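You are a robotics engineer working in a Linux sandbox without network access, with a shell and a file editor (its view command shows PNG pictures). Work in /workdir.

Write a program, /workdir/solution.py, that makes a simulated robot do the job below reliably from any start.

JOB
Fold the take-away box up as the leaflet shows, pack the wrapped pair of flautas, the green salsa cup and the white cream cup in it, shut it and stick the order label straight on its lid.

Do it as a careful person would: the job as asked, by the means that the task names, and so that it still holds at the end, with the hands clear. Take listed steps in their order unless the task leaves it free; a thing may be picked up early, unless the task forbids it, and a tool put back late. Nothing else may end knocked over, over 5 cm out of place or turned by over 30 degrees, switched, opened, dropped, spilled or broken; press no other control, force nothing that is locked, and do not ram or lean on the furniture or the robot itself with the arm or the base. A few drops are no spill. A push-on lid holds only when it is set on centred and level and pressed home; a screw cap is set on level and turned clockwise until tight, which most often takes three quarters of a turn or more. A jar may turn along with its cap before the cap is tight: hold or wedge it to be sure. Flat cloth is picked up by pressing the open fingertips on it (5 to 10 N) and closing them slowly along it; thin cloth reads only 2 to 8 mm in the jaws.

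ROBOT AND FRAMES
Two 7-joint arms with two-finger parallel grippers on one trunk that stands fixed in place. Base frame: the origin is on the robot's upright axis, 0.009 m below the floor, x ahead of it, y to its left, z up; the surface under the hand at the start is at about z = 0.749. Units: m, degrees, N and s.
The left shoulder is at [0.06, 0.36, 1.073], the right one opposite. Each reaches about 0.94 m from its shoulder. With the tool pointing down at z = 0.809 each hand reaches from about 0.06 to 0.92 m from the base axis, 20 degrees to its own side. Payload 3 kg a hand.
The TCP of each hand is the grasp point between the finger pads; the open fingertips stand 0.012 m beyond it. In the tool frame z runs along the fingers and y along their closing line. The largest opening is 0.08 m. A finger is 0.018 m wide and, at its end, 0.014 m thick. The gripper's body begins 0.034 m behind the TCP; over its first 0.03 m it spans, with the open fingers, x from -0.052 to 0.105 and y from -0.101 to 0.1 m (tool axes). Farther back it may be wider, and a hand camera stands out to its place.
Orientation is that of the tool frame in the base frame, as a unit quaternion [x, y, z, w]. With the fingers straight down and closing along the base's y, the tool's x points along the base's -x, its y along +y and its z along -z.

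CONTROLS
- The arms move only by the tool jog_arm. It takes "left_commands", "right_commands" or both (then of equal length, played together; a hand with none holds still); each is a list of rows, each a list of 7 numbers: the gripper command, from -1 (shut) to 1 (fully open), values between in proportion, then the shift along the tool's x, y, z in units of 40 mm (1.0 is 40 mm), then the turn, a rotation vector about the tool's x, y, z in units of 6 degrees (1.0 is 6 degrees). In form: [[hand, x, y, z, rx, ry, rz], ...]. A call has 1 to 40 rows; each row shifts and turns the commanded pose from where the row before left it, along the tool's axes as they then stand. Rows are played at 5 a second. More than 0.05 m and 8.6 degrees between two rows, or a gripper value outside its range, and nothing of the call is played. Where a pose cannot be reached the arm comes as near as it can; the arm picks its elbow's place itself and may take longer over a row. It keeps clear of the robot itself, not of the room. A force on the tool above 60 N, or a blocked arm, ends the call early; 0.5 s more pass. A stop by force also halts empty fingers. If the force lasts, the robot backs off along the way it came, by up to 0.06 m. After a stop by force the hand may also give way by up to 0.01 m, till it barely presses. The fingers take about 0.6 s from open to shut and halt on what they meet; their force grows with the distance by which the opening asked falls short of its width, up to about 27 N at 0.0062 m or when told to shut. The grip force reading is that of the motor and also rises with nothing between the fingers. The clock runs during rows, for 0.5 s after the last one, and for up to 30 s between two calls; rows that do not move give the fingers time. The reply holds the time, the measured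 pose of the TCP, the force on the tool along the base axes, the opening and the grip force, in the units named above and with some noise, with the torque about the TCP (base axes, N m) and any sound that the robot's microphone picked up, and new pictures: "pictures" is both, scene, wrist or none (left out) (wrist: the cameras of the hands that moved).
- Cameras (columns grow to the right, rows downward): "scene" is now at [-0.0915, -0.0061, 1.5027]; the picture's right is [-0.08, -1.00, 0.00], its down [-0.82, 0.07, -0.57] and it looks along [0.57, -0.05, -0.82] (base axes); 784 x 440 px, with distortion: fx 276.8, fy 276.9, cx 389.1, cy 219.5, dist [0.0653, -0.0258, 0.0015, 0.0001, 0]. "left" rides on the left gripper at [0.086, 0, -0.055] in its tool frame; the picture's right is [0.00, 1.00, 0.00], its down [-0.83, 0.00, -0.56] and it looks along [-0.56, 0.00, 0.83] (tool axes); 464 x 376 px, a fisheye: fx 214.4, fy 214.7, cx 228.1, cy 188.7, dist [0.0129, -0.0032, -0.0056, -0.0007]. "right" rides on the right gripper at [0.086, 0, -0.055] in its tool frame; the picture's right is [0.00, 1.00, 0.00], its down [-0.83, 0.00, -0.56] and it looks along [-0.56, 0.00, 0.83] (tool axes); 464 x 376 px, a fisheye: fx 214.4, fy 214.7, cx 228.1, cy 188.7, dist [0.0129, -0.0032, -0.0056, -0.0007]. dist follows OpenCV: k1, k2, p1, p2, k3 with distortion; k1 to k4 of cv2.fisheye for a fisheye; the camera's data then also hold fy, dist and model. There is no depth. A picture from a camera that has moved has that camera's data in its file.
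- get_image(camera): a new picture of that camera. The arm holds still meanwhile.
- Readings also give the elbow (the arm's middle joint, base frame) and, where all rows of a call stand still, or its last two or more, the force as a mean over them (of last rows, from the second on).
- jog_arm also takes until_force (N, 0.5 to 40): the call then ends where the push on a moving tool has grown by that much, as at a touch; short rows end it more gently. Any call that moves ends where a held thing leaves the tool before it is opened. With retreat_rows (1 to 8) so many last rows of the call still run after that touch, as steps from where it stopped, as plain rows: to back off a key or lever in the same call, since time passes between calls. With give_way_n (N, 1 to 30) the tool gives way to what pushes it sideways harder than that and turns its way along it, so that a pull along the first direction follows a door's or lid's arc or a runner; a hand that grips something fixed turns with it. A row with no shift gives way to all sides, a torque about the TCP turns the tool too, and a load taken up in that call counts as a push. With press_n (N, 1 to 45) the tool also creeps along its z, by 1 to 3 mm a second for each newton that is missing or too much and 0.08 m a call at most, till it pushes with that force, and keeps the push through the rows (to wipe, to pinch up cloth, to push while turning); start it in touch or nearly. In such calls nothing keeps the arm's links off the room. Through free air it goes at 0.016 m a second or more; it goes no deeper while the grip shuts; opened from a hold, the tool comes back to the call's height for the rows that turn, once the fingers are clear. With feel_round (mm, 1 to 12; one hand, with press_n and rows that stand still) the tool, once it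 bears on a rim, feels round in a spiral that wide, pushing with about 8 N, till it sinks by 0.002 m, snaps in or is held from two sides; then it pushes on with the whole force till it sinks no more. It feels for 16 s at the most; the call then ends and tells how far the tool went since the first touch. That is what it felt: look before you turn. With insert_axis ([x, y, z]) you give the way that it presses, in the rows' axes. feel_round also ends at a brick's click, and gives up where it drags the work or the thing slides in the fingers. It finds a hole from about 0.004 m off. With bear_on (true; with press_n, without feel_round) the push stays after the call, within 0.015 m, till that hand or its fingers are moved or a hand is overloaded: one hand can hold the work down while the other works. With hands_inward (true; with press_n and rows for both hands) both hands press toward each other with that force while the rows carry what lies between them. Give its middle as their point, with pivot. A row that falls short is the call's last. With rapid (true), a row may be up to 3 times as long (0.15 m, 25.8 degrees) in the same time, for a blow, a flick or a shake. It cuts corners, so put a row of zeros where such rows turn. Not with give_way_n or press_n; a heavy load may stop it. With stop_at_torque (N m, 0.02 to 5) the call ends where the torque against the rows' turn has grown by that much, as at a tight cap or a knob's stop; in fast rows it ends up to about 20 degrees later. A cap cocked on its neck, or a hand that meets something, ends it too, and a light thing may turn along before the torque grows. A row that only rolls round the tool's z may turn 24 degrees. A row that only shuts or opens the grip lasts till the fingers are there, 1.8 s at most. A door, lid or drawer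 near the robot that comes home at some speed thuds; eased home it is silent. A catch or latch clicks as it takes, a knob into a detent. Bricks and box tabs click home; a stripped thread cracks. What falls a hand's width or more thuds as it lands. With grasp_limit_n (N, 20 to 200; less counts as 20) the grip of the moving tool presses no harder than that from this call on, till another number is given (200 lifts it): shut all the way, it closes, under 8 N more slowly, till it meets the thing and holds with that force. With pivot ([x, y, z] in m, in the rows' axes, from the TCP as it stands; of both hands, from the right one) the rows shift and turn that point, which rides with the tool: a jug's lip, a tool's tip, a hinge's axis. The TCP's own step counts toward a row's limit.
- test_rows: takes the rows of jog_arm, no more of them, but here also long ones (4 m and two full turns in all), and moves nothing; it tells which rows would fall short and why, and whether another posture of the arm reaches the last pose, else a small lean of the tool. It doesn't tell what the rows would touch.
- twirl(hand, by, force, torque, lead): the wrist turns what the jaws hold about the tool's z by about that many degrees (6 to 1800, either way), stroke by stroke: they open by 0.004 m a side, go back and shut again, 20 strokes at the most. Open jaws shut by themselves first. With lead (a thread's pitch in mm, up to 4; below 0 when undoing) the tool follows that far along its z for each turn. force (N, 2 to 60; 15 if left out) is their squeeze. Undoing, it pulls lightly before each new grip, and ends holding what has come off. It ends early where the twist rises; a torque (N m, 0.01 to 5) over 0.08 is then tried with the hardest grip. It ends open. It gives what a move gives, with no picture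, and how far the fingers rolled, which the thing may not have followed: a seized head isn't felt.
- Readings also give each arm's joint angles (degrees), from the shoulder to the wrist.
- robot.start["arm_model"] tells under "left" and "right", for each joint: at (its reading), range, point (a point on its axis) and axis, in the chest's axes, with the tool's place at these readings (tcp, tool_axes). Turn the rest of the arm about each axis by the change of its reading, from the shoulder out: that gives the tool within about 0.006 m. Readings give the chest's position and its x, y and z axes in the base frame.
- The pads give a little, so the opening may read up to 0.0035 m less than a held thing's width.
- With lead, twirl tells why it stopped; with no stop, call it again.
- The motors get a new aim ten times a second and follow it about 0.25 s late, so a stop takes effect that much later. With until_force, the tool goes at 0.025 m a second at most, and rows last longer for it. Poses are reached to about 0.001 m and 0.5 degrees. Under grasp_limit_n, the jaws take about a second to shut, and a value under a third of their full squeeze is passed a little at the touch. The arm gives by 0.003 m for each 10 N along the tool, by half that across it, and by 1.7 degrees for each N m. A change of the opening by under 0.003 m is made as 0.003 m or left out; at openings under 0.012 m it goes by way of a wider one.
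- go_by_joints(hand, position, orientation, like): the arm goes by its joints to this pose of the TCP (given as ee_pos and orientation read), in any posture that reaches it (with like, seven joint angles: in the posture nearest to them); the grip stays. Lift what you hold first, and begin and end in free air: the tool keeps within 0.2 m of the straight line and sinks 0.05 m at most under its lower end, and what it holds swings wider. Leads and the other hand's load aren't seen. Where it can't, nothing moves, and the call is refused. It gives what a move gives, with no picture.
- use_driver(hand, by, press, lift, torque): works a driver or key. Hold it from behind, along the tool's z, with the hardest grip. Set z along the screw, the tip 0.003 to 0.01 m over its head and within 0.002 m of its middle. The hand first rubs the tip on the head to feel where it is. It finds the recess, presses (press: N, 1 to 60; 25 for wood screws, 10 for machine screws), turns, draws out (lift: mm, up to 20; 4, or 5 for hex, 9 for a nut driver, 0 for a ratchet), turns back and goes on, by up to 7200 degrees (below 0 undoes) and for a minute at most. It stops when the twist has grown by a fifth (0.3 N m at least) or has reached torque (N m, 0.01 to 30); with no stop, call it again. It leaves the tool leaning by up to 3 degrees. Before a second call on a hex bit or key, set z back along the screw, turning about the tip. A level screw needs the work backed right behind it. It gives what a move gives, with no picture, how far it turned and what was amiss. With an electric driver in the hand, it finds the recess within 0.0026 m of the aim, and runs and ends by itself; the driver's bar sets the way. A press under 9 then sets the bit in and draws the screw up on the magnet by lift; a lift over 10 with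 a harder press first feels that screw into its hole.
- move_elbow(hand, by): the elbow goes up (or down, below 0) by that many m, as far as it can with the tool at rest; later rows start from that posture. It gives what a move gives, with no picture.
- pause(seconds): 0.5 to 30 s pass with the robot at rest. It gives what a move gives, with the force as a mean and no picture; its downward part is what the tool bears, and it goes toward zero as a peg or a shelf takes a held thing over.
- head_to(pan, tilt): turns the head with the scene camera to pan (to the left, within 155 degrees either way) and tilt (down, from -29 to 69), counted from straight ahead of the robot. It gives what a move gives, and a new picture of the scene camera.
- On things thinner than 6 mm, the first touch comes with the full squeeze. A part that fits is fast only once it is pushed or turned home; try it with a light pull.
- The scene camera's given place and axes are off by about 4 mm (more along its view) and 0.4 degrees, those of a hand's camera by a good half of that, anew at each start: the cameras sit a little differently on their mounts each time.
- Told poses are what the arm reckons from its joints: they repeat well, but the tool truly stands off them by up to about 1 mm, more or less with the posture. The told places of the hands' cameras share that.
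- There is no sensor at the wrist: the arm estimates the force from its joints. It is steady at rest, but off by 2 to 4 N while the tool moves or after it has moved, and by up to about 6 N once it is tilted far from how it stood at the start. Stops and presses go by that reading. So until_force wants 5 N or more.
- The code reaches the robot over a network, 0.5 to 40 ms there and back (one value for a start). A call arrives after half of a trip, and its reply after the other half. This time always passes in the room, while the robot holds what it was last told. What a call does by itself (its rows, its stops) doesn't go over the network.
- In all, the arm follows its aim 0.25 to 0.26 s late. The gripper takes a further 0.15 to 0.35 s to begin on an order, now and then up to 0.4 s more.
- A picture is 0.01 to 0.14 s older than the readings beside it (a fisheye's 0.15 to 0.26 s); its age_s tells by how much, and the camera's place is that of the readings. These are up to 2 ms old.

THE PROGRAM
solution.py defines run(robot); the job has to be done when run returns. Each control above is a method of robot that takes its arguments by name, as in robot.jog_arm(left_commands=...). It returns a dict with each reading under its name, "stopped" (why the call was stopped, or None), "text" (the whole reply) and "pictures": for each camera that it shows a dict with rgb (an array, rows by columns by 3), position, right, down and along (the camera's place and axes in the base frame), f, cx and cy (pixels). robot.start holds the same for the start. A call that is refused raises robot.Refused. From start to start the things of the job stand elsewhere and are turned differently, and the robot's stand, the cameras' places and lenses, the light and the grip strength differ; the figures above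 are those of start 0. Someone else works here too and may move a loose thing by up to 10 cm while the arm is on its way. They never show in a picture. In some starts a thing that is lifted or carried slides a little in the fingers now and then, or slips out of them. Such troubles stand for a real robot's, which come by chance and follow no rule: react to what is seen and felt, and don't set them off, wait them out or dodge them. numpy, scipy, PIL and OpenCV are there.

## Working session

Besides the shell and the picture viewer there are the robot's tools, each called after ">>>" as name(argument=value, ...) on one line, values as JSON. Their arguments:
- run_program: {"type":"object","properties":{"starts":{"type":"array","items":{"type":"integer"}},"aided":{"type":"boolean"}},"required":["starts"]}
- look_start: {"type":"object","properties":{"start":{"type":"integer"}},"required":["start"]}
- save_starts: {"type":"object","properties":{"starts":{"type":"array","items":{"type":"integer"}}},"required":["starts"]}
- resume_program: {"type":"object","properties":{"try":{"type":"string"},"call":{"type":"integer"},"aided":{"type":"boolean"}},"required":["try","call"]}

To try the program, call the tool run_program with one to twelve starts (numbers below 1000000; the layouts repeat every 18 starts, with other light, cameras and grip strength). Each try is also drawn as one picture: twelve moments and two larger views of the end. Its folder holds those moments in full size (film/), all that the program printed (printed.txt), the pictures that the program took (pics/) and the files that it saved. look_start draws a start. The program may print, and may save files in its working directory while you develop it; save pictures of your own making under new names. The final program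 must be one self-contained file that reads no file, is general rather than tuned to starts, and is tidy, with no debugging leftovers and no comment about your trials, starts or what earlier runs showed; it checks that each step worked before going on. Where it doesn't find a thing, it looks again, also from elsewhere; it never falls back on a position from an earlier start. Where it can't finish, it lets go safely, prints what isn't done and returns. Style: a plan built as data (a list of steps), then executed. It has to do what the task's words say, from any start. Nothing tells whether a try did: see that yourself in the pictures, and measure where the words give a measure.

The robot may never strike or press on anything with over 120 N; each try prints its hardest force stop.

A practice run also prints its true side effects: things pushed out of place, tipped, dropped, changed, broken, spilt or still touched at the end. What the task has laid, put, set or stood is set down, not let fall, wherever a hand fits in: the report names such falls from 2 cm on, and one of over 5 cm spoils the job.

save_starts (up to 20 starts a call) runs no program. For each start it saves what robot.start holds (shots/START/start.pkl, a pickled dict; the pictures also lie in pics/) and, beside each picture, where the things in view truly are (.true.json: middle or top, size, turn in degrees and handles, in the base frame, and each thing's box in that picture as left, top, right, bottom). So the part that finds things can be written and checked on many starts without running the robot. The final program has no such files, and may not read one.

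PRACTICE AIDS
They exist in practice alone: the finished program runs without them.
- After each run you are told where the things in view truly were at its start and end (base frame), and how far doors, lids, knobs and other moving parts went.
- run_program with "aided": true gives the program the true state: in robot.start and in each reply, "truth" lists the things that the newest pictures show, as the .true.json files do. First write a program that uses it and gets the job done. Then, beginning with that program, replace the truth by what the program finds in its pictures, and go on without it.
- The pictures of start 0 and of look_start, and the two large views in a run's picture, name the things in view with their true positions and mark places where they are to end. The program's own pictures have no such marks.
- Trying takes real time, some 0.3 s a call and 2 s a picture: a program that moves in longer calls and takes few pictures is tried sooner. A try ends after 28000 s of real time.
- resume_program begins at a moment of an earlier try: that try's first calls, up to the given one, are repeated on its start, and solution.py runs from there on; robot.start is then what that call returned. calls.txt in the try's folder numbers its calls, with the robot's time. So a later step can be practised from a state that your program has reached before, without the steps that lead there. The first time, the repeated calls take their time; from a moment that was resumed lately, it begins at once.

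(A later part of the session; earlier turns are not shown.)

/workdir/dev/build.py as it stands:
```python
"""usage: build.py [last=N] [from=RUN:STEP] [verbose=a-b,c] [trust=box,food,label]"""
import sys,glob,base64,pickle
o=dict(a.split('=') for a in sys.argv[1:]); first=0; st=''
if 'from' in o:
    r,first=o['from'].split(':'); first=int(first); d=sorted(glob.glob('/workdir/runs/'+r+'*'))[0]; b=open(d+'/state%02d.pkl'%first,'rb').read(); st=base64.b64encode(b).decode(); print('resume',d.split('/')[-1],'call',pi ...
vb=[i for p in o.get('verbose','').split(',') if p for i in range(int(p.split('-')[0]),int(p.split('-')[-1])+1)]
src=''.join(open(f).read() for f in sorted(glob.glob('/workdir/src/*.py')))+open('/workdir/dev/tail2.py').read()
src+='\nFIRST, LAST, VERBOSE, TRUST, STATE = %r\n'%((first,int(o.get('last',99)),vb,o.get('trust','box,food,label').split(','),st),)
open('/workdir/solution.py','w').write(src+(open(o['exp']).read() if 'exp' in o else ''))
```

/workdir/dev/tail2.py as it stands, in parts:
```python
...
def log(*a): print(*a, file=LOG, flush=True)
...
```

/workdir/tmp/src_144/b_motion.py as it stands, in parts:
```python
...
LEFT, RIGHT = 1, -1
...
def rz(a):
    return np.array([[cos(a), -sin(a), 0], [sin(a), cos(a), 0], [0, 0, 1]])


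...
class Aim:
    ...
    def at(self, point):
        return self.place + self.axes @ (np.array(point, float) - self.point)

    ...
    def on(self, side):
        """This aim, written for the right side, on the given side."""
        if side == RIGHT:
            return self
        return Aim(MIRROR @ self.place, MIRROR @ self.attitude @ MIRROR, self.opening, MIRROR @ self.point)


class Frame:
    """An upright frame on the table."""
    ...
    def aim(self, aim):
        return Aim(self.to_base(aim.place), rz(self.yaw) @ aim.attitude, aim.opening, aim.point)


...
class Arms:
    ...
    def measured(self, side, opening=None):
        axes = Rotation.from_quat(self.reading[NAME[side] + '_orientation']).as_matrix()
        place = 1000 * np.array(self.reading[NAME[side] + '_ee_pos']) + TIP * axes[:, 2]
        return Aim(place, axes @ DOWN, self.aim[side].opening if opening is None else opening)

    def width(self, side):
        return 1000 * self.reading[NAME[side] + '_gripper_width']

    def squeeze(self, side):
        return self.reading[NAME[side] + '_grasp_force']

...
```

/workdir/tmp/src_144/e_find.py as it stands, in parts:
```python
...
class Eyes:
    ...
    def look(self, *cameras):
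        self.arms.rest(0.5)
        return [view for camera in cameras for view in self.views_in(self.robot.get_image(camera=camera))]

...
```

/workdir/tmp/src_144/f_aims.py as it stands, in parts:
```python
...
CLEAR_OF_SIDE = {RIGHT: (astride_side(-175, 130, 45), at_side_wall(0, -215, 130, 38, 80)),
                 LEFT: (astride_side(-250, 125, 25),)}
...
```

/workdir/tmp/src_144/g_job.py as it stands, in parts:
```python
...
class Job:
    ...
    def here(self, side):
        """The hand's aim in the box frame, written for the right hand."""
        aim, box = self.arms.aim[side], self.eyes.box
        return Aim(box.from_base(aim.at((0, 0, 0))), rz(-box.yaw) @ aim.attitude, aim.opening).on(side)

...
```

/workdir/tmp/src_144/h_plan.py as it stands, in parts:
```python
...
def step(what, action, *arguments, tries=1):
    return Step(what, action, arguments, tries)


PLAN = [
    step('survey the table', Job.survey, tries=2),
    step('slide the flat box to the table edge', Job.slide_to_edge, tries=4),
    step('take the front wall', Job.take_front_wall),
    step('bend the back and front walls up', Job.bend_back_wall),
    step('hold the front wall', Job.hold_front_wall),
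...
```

View /workdir/runs/144_start85/film.png

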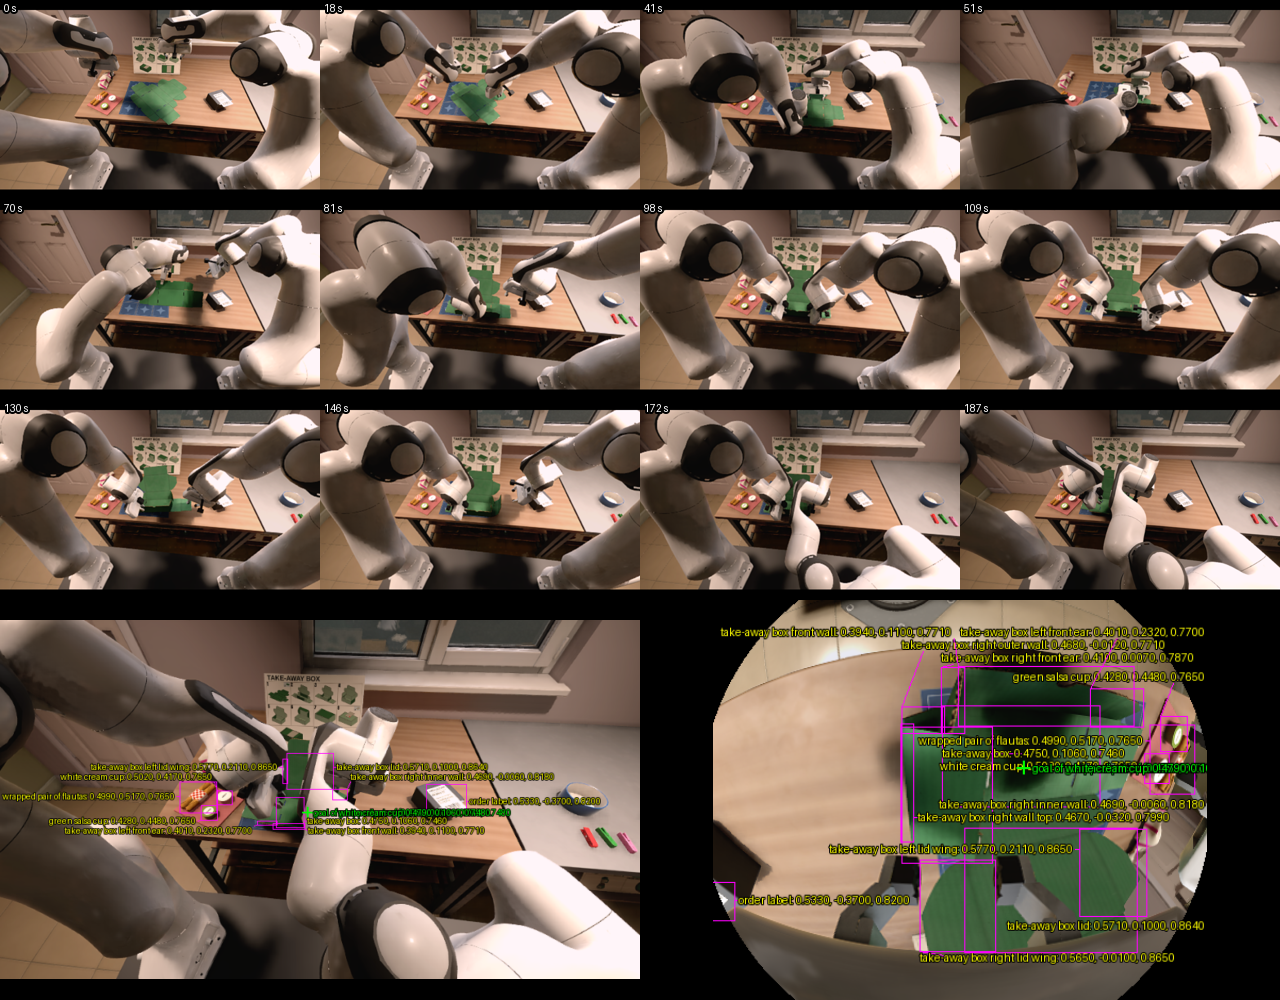

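View /workdir/runs/144_start87/film.png

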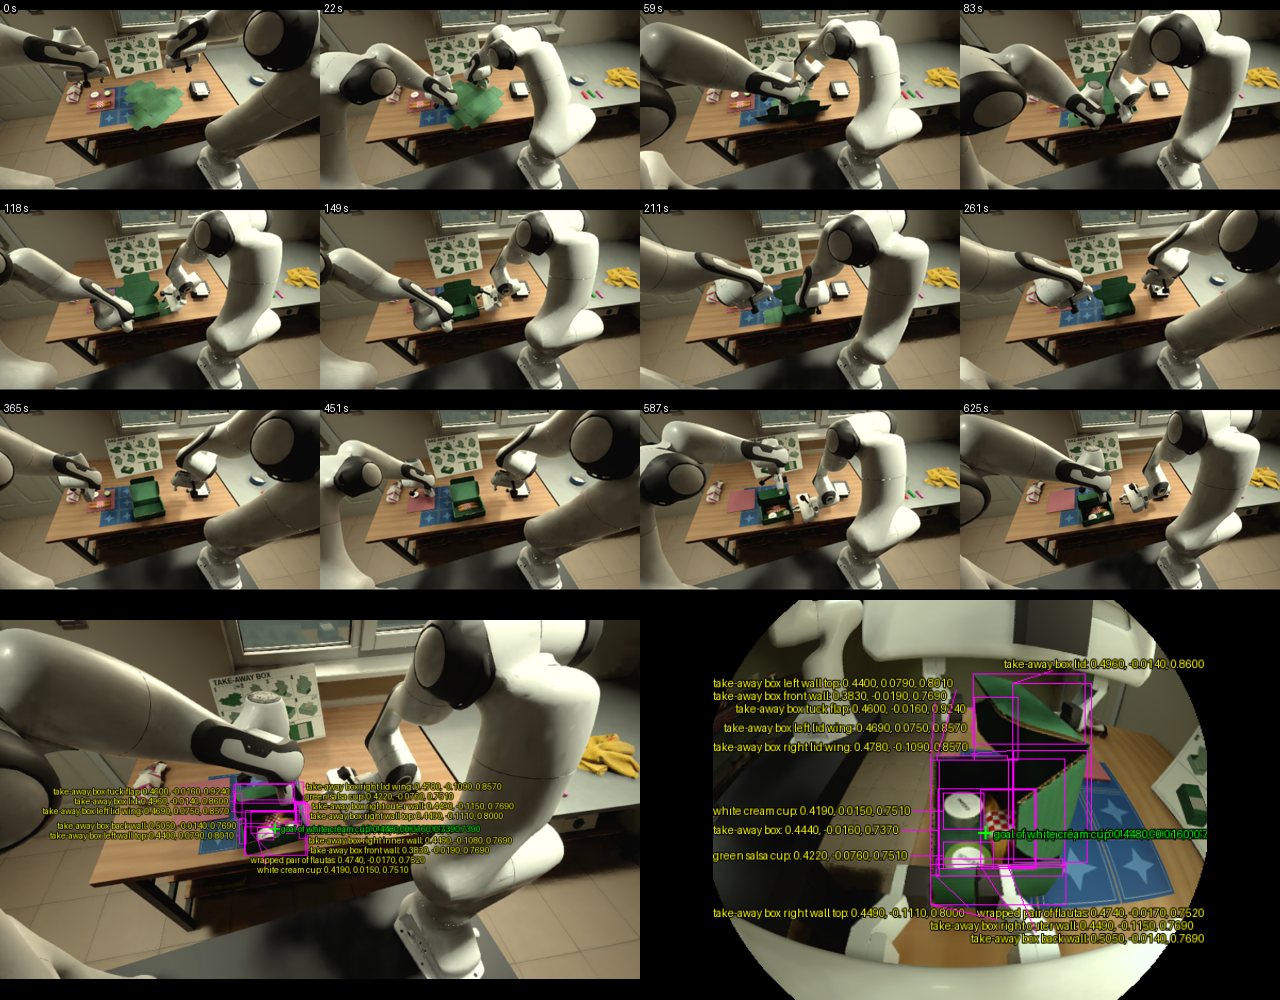

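```bash
cd /workdir && tail -42 runs/144_start87/calls.txt | tr '\n' ';'; echo; tail -45 runs/144_start88/calls.txt | tr '\n' ';'; echo; tail -30 runs/144_start78/calls.txt | tr '\n' ';'; ls runs/144_start87/pics | tail -20 | tr '\n' ' '
```

```text
386 559.1 s jog_arm;387 562.1 s jog_arm;388 563.1 s pause;389 563.1 s get_image;390 564.8 s jog_arm;391 565.9 s jog_arm;392 567.6 s jog_arm;393 569.4 s go_by_joints;394 573.1 s jog_arm;395 575.2 s jog_arm;396 576.1 s jog_arm;397 577.1 s pause;398 577.1 s get_image;399 577.1 s get_image;400 579.0 s jog_arm;401 580.5 s jog_arm;402 583.2 s jog_arm;403 585.3 s jog_arm;404 586.7 s jog_arm;405 590.1 s jog_arm;406 591.6 s jog_arm;407 592.4 s jog_arm;408 594.1 s jog_arm;409 595.1 s pause;410 595.2 s get_image;411 595.2 s get_image;412 597.1 s jog_arm;413 599.4 s jog_arm;414 601.1 s jog_arm;415 603.5 s jog_arm;416 605.0 s jog_arm;417 607.5 s jog_arm;418 608.5 s pause;419 608.5 s get_image;420 608.5 s get_image;421 611.0 s jog_arm;422 614.1 s jog_arm;423 616.0 s jog_arm;424 618.4 s jog_arm;425 620.7 s jog_arm;426 622.2 s jog_arm;427 624.5 s jog_arm;
386 560.4 s jog_arm;387 562.9 s jog_arm;388 565.8 s jog_arm;389 566.8 s pause;390 566.8 s get_image;391 568.5 s jog_arm;392 569.6 s jog_arm;393 571.4 s jog_arm;394 573.1 s go_by_joints;395 577.6 s jog_arm;396 579.6 s jog_arm;397 580.5 s jog_arm;398 581.6 s pause;399 581.6 s get_image;400 581.6 s get_image;401 583.4 s jog_arm;402 584.9 s jog_arm;403 587.6 s jog_arm;404 589.8 s jog_arm;405 591.2 s jog_arm;406 594.6 s jog_arm;407 595.8 s jog_arm;408 597.2 s jog_arm;409 598.9 s jog_arm;410 600.0 s pause;411 600.0 s get_image;412 600.0 s get_image;413 602.5 s jog_arm;414 604.0 s jog_arm;415 606.5 s jog_arm;416 608.9 s jog_arm;417 610.5 s jog_arm;418 612.8 s jog_arm;419 615.0 s jog_arm;420 617.5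 s jog_arm;421 618.5 s pause;422 618.5 s get_image;423 618.5 s get_image;424 621.2 s jog_arm;425 624.2 s jog_arm;426 626.0 s jog_arm;427 628.4 s jog_arm;428 630.7 s jog_arm;429 632.2 s jog_arm;430 634.5 s jog_arm;
433 643.6 s jog_arm;434 644.7 s pause;435 644.7 s get_image;436 649.3 s jog_arm;437 651.3 s jog_arm;438 652.6 s jog_arm;439 653.6 s pause;440 653.6 s get_image;441 655.5 s jog_arm;442 656.9 s jog_arm;443 658.3 s jog_arm;444 660.0 s jog_arm;445 662.4 s jog_arm;446 665.2 s jog_arm;447 668.1 s jog_arm;448 669.6 s jog_arm;449 671.0 s jog_arm;450 672.0 s pause;451 672.0 s get_image;452 672.0 s get_image;453 673.2 s pause;454 673.3 s get_image;455 678.4 s jog_arm;456 679.2 s jog_arm;457 680.7 s jog_arm;458 682.0 s jog_arm;459 683.0 s jog_arm;460 684.4 s jog_arm;461 686.8 s jog_arm;462 688.7 s jog_arm;419_right.json 419_right.png 422_left.json 422_left.png 423_right.json 423_right.png 437_left.json 437_left.png 446_left.json 446_left.png 447_right.json 447_right.png 459_left.json 459_left.png 460_right.json 460_right.png 468_left.json 468_left.png 469_right.json 469_right.png 
```

```bash
cd /workdir && ls runs/144_start85/pics | tr '\n' ' '; ls runs/144_start85/film; python - <<'E'
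from PIL import Image
import glob
fs=sorted(glob.glob('runs/144_start85/pics/*right.png'))[-4:]
W=Image.new('RGB',(464*4,376))
for i,f in enumerate(fs): W.paste(Image.open(f),(464*i,0))
W.save('tmp/m85.png'); print(fs)
E
cat runs/144_start85/pics/$(ls runs/144_start85/pics | grep json | tail -1); sed -n 280,294p src/g_job.py
```

```text
000_left.json 000_left.png 000_right.json 000_right.png 000_scene.json 000_scene.png 003_left.json 003_left.png 004_right.json 004_right.png 008_left.json 008_left.png 009_right.json 009_right.png 012_left.json 012_left.png 013_right.json 013_right.png 017_left.json 017_left.png 018_right.json 018_right.png 021_left.json 021_left.png 022_right.json 022_right.png 032_left.json 032_left.png 033_right.json 033_right.png 063_right.json 063_right.png 081_right.json 081_right.png 096_right.json 096_right.png 110_right.json 110_right.png 00_0s.png
01_18s.png
02_41s.png
03_51s.png
04_70s.png
05_81s.png
06_98s.png
07_109s.png
08_130s.png
09_146s.png
10_172s.png
11_187s.png
['runs/144_start85/pics/063_right.png', 'runs/144_start85/pics/081_right.png', 'runs/144_start85/pics/096_right.png', 'runs/144_start85/pics/110_right.png']
{"position": [0.4958, -0.1284, 0.9745], "right": [0.9999, -0.0114, 0.0025], "down": [-0.0112, -0.9975, -0.0702], "along": [0.0033, 0.0702, -0.9975], "f": 214.4, "cx": 228.1, "cy": 188.7, "fy": 214.7, "dist": [0.0129, -0.0032, -0.0056, -0.0007], "model": "fisheye", "age_s": 0.245}        self.eyes.creases.update(dict.fromkeys(ears, 75))
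        self.see_box([side], 'back', *ears)
        need(all(self.eyes.creases[ear] > 45 for ear in ears), 'an ear does not stay in')

    def raise_side(self, side):
        """The other hand tilts the box, so that this one gets round the flat side flap and bends it up."""
        def tilted(aim):
            return aim.turned(rx(-tilt), (0, edge, 0))

        hand, (_, edge, tilt) = self.hand(side), HOLDS[side]
        grip = self.here(-side)
        self.hand(-side)(tilted(grip.on(LEFT)).on(LEFT), speed=60)
        hand(tilted(astride_side(-245, 40, 37)), tilted(astride_side(-245, -16, 37)), speed=160)
        hand(*map(tilted, (astride_side(-217, -14, 40), astride_side(-214, 0, 42),
                           round_side_flap(12, 25, 46, 50), round_side_flap(14, 30, 46))), speed=70)
```

View /workdir/tmp/m85.png

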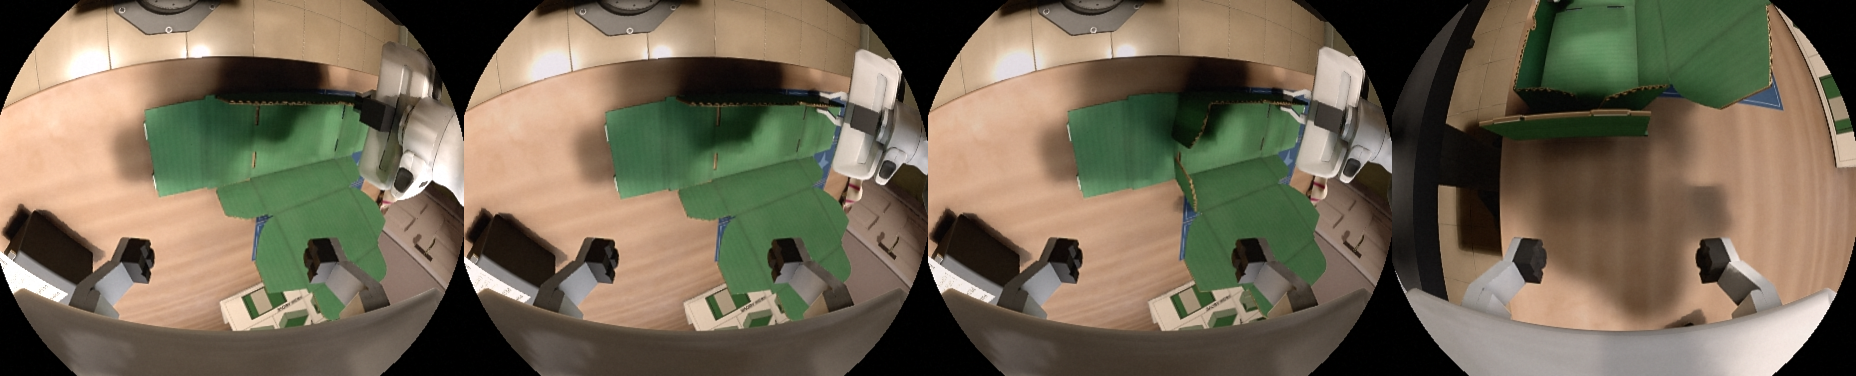

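```bash
cd /workdir && cat > tmp/exp85.py <<'E'

def frame_from(job, side, aim):
    m = job.arms.measured(side); a = aim.on(side)
    R = m.attitude @ a.attitude.T; yaw = np.degrees(np.arctan2(R[1, 0], R[0, 0]))
    return Frame(*(m.at(a.point) - rz(yaw) @ a.place), yaw)
def setup(job):
    job.eyes.box = frame_from(job, RIGHT, CLEAR_OF_SIDE[RIGHT][-1]); job.holder = LEFT; job.arms.aim[LEFT].opening = 0
    log('frame', job.eyes.box.origin, job.eyes.box.yaw, 'L', job.here(LEFT).place, job.arms.width(LEFT), job.arms.squeeze(LEFT))
    job.eyes.look('left', 'right')
PLAN[6] = step('setup', setup); FIRST = 6
E
python dev/build.py last=7 verbose=7 trust= exp=tmp/exp85.py
```

```text
(no output)
```

>>> resume_program(try="144_start85", call=88, aided=true)

```text
start 85: the program ran to its end; ended at 188 s after 54 calls; force stops 0; side effects: none; picture: runs/145_start85/film.png
truly, at the start (base frame, m): take-away box middle [0.533, 0.114, 0.746], turned -134.0 degrees; wrapped pair of flautas middle [0.499, 0.517, 0.765], turned -22.0 degrees; take-away box inside top [0.536, 0.111, 0.748], turned -134.0 degrees; green salsa cup middle [0.428, 0.448, 0.765], turned -22.0 degrees; white cream cup middle [0.502, 0.417, 0.765], turned -22.0 degrees; order label middle [0.533, -0.37, 0.82], turned -63.0 degrees; take-away box lid middle [0.666, -0.013, 0.746], turned to 0.0 degrees (shut 90.0, open 0.0); pink prep board middle [0.48, 0.468, 0.749], turned -22.0 degrees; take-away box tuck flap middle [0.73, -0.073, 0.746], turned to -0.0 degrees (shut 90.0, open 0.0); take-away box back wall middle [0.6, 0.05, 0.746], turned to -0.0 degrees (shut 90.0, open 0.0); take-away box left lid wing middle [0.743, 0.066, 0.746], turned to 0.0 degrees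 (shut 90.0, open 0.0); take-away box right lid wing middle [0.591, -0.094, 0.746], turned to 0.0 degrees (shut 90.0, open 0.0); take-away box left front ear middle [0.551, 0.266, 0.746], turned to -0.0 degrees (shut 90.0, open 0.0); take-away box left back ear middle [0.684, 0.14, 0.746], turned to 0.0 degrees (shut 90.0, open 0.0); take-away box right back ear middle [0.515, -0.038, 0.746], turned to 0.0 degrees (shut 90.0, open 0.0); take-away box front wall middle [0.466, 0.178, 0.746], turned to 0.0 degrees (shut 90.0, open 0.0)
truly, at the end (base frame, m): take-away box middle [0.466, 0.095, 0.746], turned -93.0 degrees; wrapped pair of flautas middle [0.499, 0.517, 0.765], turned -22.0 degrees; take-away box inside top [0.47, 0.095, 0.748], turned -93.0 degrees; green salsa cup middle [0.428, 0.448, 0.765], turned -22.0 degrees; white cream cup middle [0.502, 0.417, 0.765], turned -22.0 degrees; order label middle [0.533, -0.37, 0.82], turned -63.0 degrees; take-away box right inner wall middle [0.46, -0.016, 0.821], turned to 38.4 degrees (shut 90.0, open 0.0); take-away box right wall top middle [0.459, -0.042, 0.799], turned to 53.2 degrees (shut 90.0, open 0.0); take-away box right lid wing middle [0.556, -0.02, 0.866], turned to -0.7 degrees (shut 90.0, open 0.0); take-away box right front ear middle [0.402, -0.003, 0.787], turned to 77.5 degrees (shut 90.0, open 0.0); take-away box right outer wall middle [0.46, -0.023, 0.771], turned to 51.5 degrees (shut 90.0, open 0.0); take-away box left front ear middle [0.392, 0.221, 0.77], turned to -0.0 degrees (shut 90.0, open 0.0); take-away box front wall middle [0.385, 0.099, 0.771], turned to 51.8 degrees (shut 90.0, open 0.0); take-away box lid middle [0.561, 0.09, 0.865], turned to -0.2 degrees (shut 90.0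, open 0.0); take-away box left lid wing middle [0.567, 0.2, 0.866], turned to 0.2 degrees (shut 90.0, open 0.0); take-away box tuck flap middle [0.585, 0.089, 0.949], turned to -0.0 degrees (shut 90.0, open 0.0)
truly, parts that move: take-away box lid turns from 90 (shut) to 0 (open) degrees: 0 at the start, -0.2 to 3.1 on the way, -0.2 at the end; take-away box tuck flap turns from 90 (shut) to 0 (open) degrees: -0 at the start, -0 to 1.4 on the way, -0 at the end; take-away box back wall turns from 90 (shut) to 0 (open) degrees: -0 at the start, -0 to 135.8 on the way, 80.4 at the end; take-away box left lid wing turns from 90 (shut) to 0 (open) degrees: 0 at the start, 0 to 0.2 on the way, 0.2 at the end; take-away box right lid wing turns from 90 (shut) to 0 (open) degrees: 0 at the start, -0.7 to 0.1 on the way, -0.7 at the end; take-away box left front ear turns from 90 (shut) to 0 (open) degrees: -0 at the start, -0 to -0 on the way, -0 at the end; take-away box left back ear turns from 90 (shut) to 0 (open) degrees: 0 at the start, 0 to 0.1 on the way, 0.1 at the end; take-away box right back ear turns from 90 (shut) to 0 (open) degrees: 0 at the start, 0 to 130.9 on the way, 75 at the end
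Trying to lock the right side: the right tabs did not click in
```

```bash
cd /workdir && cat runs/145*/log.txt | cut -c1-330
```

```text
== 6 setup @0
frame [459.6  68.4 744.7] -0.8489601373215762 L [-62.4 -76.7  36.7] 2.8 32.3
   look 0 left right box[0 2 1] y-0 t0 BW=69 RIW=12 RWT=24
== 7 lock the right side @3
 t150 R[20 -170 28] w80.0  :: box[0 2 1] y-0 t0 BW=68 RBE=72 RFE=86 RIW=12 ROW=47 RWT=24 tab[149.9 116.1]
 t153 R[-18 -102 50] w80.0  :: box[-1 2 2] y-0 t0 BW=91 RIW=12 ROW=84 RWT=24 tab[70.5 124.2]
 t155 R[-18 -93 50] d[-0 -3 -0] w79.7  :: box[1 5 2] y1 t0 BW=91 RIW=12 RWT=24 tab[57.8 120.6]
 t157 R[-18 -93 50] d[0 -3 -1] w45.6 F[-0 -5 -1]  :: box[0 5 1] y1 t0 BW=87 RIW=12 RWT=24 tab[57.8 120.6]
 t163 R[-9 -93 46] d[0 -2 4] w46.2 right hand out of reach, approached as far as the arm can: row 20 (row 20: the arm would meet the other arm; short by 0.003 m and 5.0 degrees) :: box[1 5 1] y1 t0 BW=82 RBE=93 RIW=26 RWT=71 tab[29.6 57.6]
 t164 R[-9 -94 25] d[0 6 27] w44.0 g4 right hand out of reach, approached as far as the arm can: row 1 (row 1: the arm would meet the other arm; short by 0.006 m and 5.0 degrees) :: box[1 5 1] y1 t0 BW=82 RBE=93 RIW=26 RWT=72 tab[29.8 56.2]
 t165 R[-9 -96 28] d[1 11 25] w29.5 g10 F[1 -12 -1] right hand out of reach, approached as far as the arm can: row 1 (row 1: the arm would meet the other arm; short by 0.003 m and 2.0 degrees) :: box[1 8 2] y2 t0 BW=83 RBE=94 RFE=97 RIW=28 RWT=84 tab[33.1 41.3]
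 t166 R[-9 -96 28] d[2 9 25] w12.7 g38 F[1 -22 -1] right hand out of reach, approached as far as the arm can: row 1 (row 1: the arm would meet the other arm; short by 0.007 m and 6.0 degrees) :: box[2 12 3] y2 t1 BW=83 RIW=63 RWT=97 tab[69.9 4.7]
 t167 R[-9 -95 28] d[2 9 26] w12.7 g38 F[1 -21 -1] right hand out of reach, approached as far as the arm can: row 1 (row 1: the arm would meet the other arm; short by 0.009 m and 8.0 degrees) :: box[2 12 3] y2 t1 BW=83 RIW=63 RWT=97 tab[69.8 4.7]
 t168 R[-9 -95 28] d[2 9 26] w12.7 g37 F[1 -21 -1] right hand out of reach, approached as far as the arm can: row 1 (row 1: the arm would meet the other arm; short by 0.009 m and 6.0 degrees) :: box[2 12 3] y2 t1 BW=83 RIW=63 RWT=97 tab[69.8 4.7]
 t170 R[-9 -94 25] d[3 1 24] w13.3 g27 F[2 -21 4] right hand out of reach, approached as far as the arm can: row 2 (row 2: the arm would meet the other arm; short by 0.006 m and 3.0 degrees) :: box[2 13 1] y2 t0 BW=86 RIW=65 RWT=95 tab[70.4 4.6]
 t172 R[-9 -96 28] d[1 10 22] w25.1 g8 F[3 -15 6] right hand out of reach, approached as far as the arm can: row 1 (row 1: the arm would meet the other arm; short by 0.003 m and 2.0 degrees) :: box[1 9 1] y2 t0 BW=85 RIW=46 RWT=83 tab[42.7 25.7]
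 t173 R[-9 -96 28] d[2 9 21] w13.3 g53 F[3 -20 1] right hand out of reach, approached as far as the arm can: row 1 (row 1: the arm would meet the other arm; short by 0.008 m and 7.0 degrees) :: box[2 12 2] y2 t0 BW=87 RBE=92 RFE=93 RIW=65 RWT=95 tab[70.5 4.6]
 t174 R[-9 -95 28] d[2 9 21] w13.0 g53 F[3 -20 0] right hand out of reach, approached as far as the arm can: row 1 (row 1: the arm would meet the other arm; short by 0.008 m and 7.0 degrees) :: box[2 12 1] y2 t0 BW=85 RBE=92 RFE=93 RIW=65 RWT=95 tab[70.5 4.6]
 t174 R[-9 -95 28] d[2 9 21] w13.0 g53 F[3 -21 0] right hand out of reach, approached as far as the arm can: row 1 (row 1: the arm would meet the other arm; short by 0.011 m and 7.0 degrees) :: box[2 12 1] y2 t0 BW=85 RBE=92 RFE=93 RIW=65 RWT=95 tab[70.5 4.6]
 t176 R[-9 -94 25] d[2 1 22] w15.8 g14 F[2 -19 -0] right hand out of reach, approached as far as the arm can: row 1 (row 1: the arm would meet the other arm; short by 0.006 m and 3.0 degrees) :: box[2 12 1] y2 t0 BW=87 RBE=93 RFE=94 RIW=60 RWT=95 tab[65.3 6.7]
 t177 R[-9 -96 28] d[1 10 20] w25.4 g8 F[1 -13 -1] right hand out of reach, approached as far as the arm can: row 1 (row 1: the arm would meet the other arm; short by 0.003 m and 2.0 degrees) :: box[1 9 1] y2 t0 BW=85 RFE=92 RIW=48 RWT=83 tab[44.4 23.5]
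 t178 R[-9 -96 28] d[2 9 20] w13.9 g32 F[2 -19 -0] right hand out of reach, approached as far as the arm can: row 1 (row 1: the arm would meet the other arm; short by 0.008 m and 7.0 degrees) :: box[1 12 2] y2 t0 BW=85 RIW=70 RWT=92 tab[71.7 4.7]
 t179 R[-9 -95 28] d[2 9 20] w13.9 g32 F[2 -19 -0] right hand out of reach, approached as far as the arm can: row 1 (row 1: the arm would meet the other arm; short by 0.007 m and 7.0 degrees) :: box[1 12 2] y2 t0 BW=85 RIW=70 RWT=92 tab[71.7 4.7]
 t180 R[-9 -95 28] d[2 9 20] w13.9 g32 F[2 -19 -0] right hand out of reach, approached as far as the arm can: row 1 (row 1: the arm would meet the other arm; short by 0.011 m and 7.0 degrees) :: box[1 12 2] y2 t0 BW=85 RIW=70 RWT=92 tab[71.7 4.7]
 t181 R[-9 -94 25] d[1 2 21] w17.7 g12 F[2 -18 -1] right hand out of reach, approached as far as the arm can: row 1 (row 1: the arm would meet the other arm; short by 0.006 m and 3.0 degrees) :: box[1 12 2] y2 t0 BW=85 RBE=92 RFE=94 RIW=63 tab[61.6 9.3]
TROUBLE the right tabs did not click in
   look 1 left right box[1 12 2] y2 t0 BW=85 RBE=93 RFE=95 RIW=63 tab[61.6 9.2]
GAVE UP
 t184 L[398 146 781] w22.9 F[-2 6 1] R[451 -11 794] d[-2 8 1] w37.8  :: box[5 12 1] y-2 t0 BW=81 FW=81 RIW=48 ROW=87 RWT=71 tab[39.4 39.0]
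 t186 L[398 169 895] w22.9  :: box[4 12 1] y-2 t0 BW=80 FW=80 RIW=50 ROW=87 RWT=70 tab[39.4 39.3]
 t188 R[450 -22 895] d[-1 7 1] w37.8  :: box[6 27 1] y-2 t0 BW=75 FW=52 RBE=75 RFE=78 RIW=38 ROW=52 RWT=53 tab[85.8 94.6]
```

```bash
cd /workdir; cat dev/jl.py; ls dev; cat dev/dry.sh dev/dryall.sh; cat dev/dry.py 2>/dev/null | head -150
```

```text
"""usage: jl.py RUN A [B] : joint angles and modelled arm clearance at the end of each move"""
import sys,glob,re,numpy as np
sys.path.insert(0,'/workdir/dev')
from fake import *
def moves(run):
    d=sorted(glob.glob('/workdir/runs/'+run+'*'))[0]; J=iter(open(d+'/joints.txt')); s=0; f=Fake(int(re.search(r'start(\d+)',d).group(1))); rd={h:f.start[h+'_joint angles'] for h in f.q}
    for l in open(d+'/log.txt'):
        if l.startswith('=='): s=int(l.split()[1])
        if re.match(r' t\d',l):
            hs=re.findall(r' ([LR])\[[^]]*\](?: d\[[^]]*\])? w([\d.]+)',l)
            for c,w in hs:
                j=next(J); h='left' if j[0]=='1' else 'right'; rd[h]=eval(j[j.rindex('['):]); f.q[h]=to_q(h,rd[h]); f.w[h]=float(w)
            yield s,l,f,rd,['left' if c=='L' else 'right' for c,_ in hs]
if __name__=='__main__':
    a=int(sys.argv[2]); b=int(sys.argv[3]) if len(sys.argv)>3 else a
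    for s,l,f,rd,hs in moves(sys.argv[1]):
        if a<=s<=b:
            m={}; f.clear(m)
            print(s,l.split()[0],' '.join(re.findall(r'[LR]\[[^]]*\]',l)),*[h[0]+str(np.round(rd[h]).astype(int).tolist()).replace(',','') for h in hs],' '.join('%s:%.0f(%s)'%(k,*v) for k,v in m.items() if k=='arms' and v[0]<50 or k=='joint' and v[0]<12), 'SHORT' if 'out of reach' in l else '')
att.py
build.py
cam.py
clr.py
cols.py
devtail.py
dry.sh
dry2.sh
dryall.sh
ed.py
fake.py
fitnull.py
gik.py
jl.py
kin.py
last.sh
late.sh
lib0.py
lib1.py
lib2.py
mk.sh
mont.py
over.py
r1.py
r2.py
r3.py
r4.py
st.sh
sum.sh
tail2.py
vt.py
python /workdir/dev/fake.py "$@" | sed 's/[LR] \[[^]]*\]//g; s/ *w[0-9.]*\.[0-9]//g' | grep -v '^ *$' | tr '\n' '~' | sed 's/~   #/ #/g' | tr '~' '\n' | tr -s ' ' | grep -vE '^t[0-9]+[ ;]*$'
# per layout: worst warning of each kind per step
mkdir -p /workdir/tmp/d; cd /workdir
for n in ${@:-$(seq 0 17)}; do echo $n; done | xargs -P2 -I{} sh -c 'mkdir -p tmp/d/{}; WD=/workdir/tmp/d/{} python dev/fake.py {} > tmp/d/{}.txt 2>&1'
python - $@ <<'P'
import re,sys
for n in sys.argv[1:] or range(18):
    w={};s=0;x=''
    for l in open(f'/workdir/tmp/d/{n}.txt'):
        if l.startswith('=='): s=int(l.split()[1]); what=l
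        if 'TROUBLE' in l or 'Error' in l: x+=l
        for k,v,p in re.findall(r'(\w+):(-?\d+)\(([^)]*)\)',l):
            if k=='food' and 'pack' in what or k=='feeder' and 'take the label' in what and p[1]=='f': continue
            if (s,k) not in w or int(v)<w[s,k][0]: w[s,k]=(int(v),p)
    print(n,'|',' '.join('%d:%s%d(%s)'%(*k,*v) for k,v in w.items()),x)
P
```

```bash
cd /workdir && grep -l "meet the other" runs/1[0-4]*/log.txt runs/09*/log.txt runs/08[5-9]*/log.txt; for f in runs/11[2-9]*/log.txt runs/12*/log.txt runs/130*/log.txt; do a=$(grep -A12 "== 4 " $f | grep "   box" | tail -1 | cut -c1-30); [ -n "$a" ] && echo "$f $a $(grep -c 'out of reach' $f)"; done
```

```text
runs/112_start31/log.txt
runs/116_start20/log.txt
runs/116_start31/log.txt
runs/117_start20/log.txt
runs/118_start20/log.txt
runs/124_start24/log.txt
runs/129_start38/log.txt
runs/129_start49/log.txt
runs/134_start74/log.txt
runs/145_start85/log.txt
runs/095_start56/log.txt
runs/087_start1/log.txt
runs/087_start13/log.txt
runs/088_start2/log.txt
runs/112_start35/log.txt    box [468 -130 0] moved 3 er 0
runs/116_start19/log.txt    box [455 -162 0] moved 3 er 0
runs/116_start23/log.txt    box [454 -121 0] moved 3 er 0
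runs/116_start28/log.txt    box [455 -69 0] moved 3 err 0
runs/118_start36/log.txt    box [423 -69 0] moved 4 err 0
runs/118_start40/log.txt    box [454 35 0] moved 2 err  0
runs/129_start36/log.txt    box [422 -69 0] moved 3 err 0
runs/129_start43/log.txt    box [475 -137 -0] moved 1 e 0
runs/129_start49/log.txt    box [460 67 0] moved 1 err  1
runs/130_start52/log.txt    box [455 -100 1] moved 3 er 0
runs/130_start53/log.txt    box [472 -130 -0] moved 3 e 0
```

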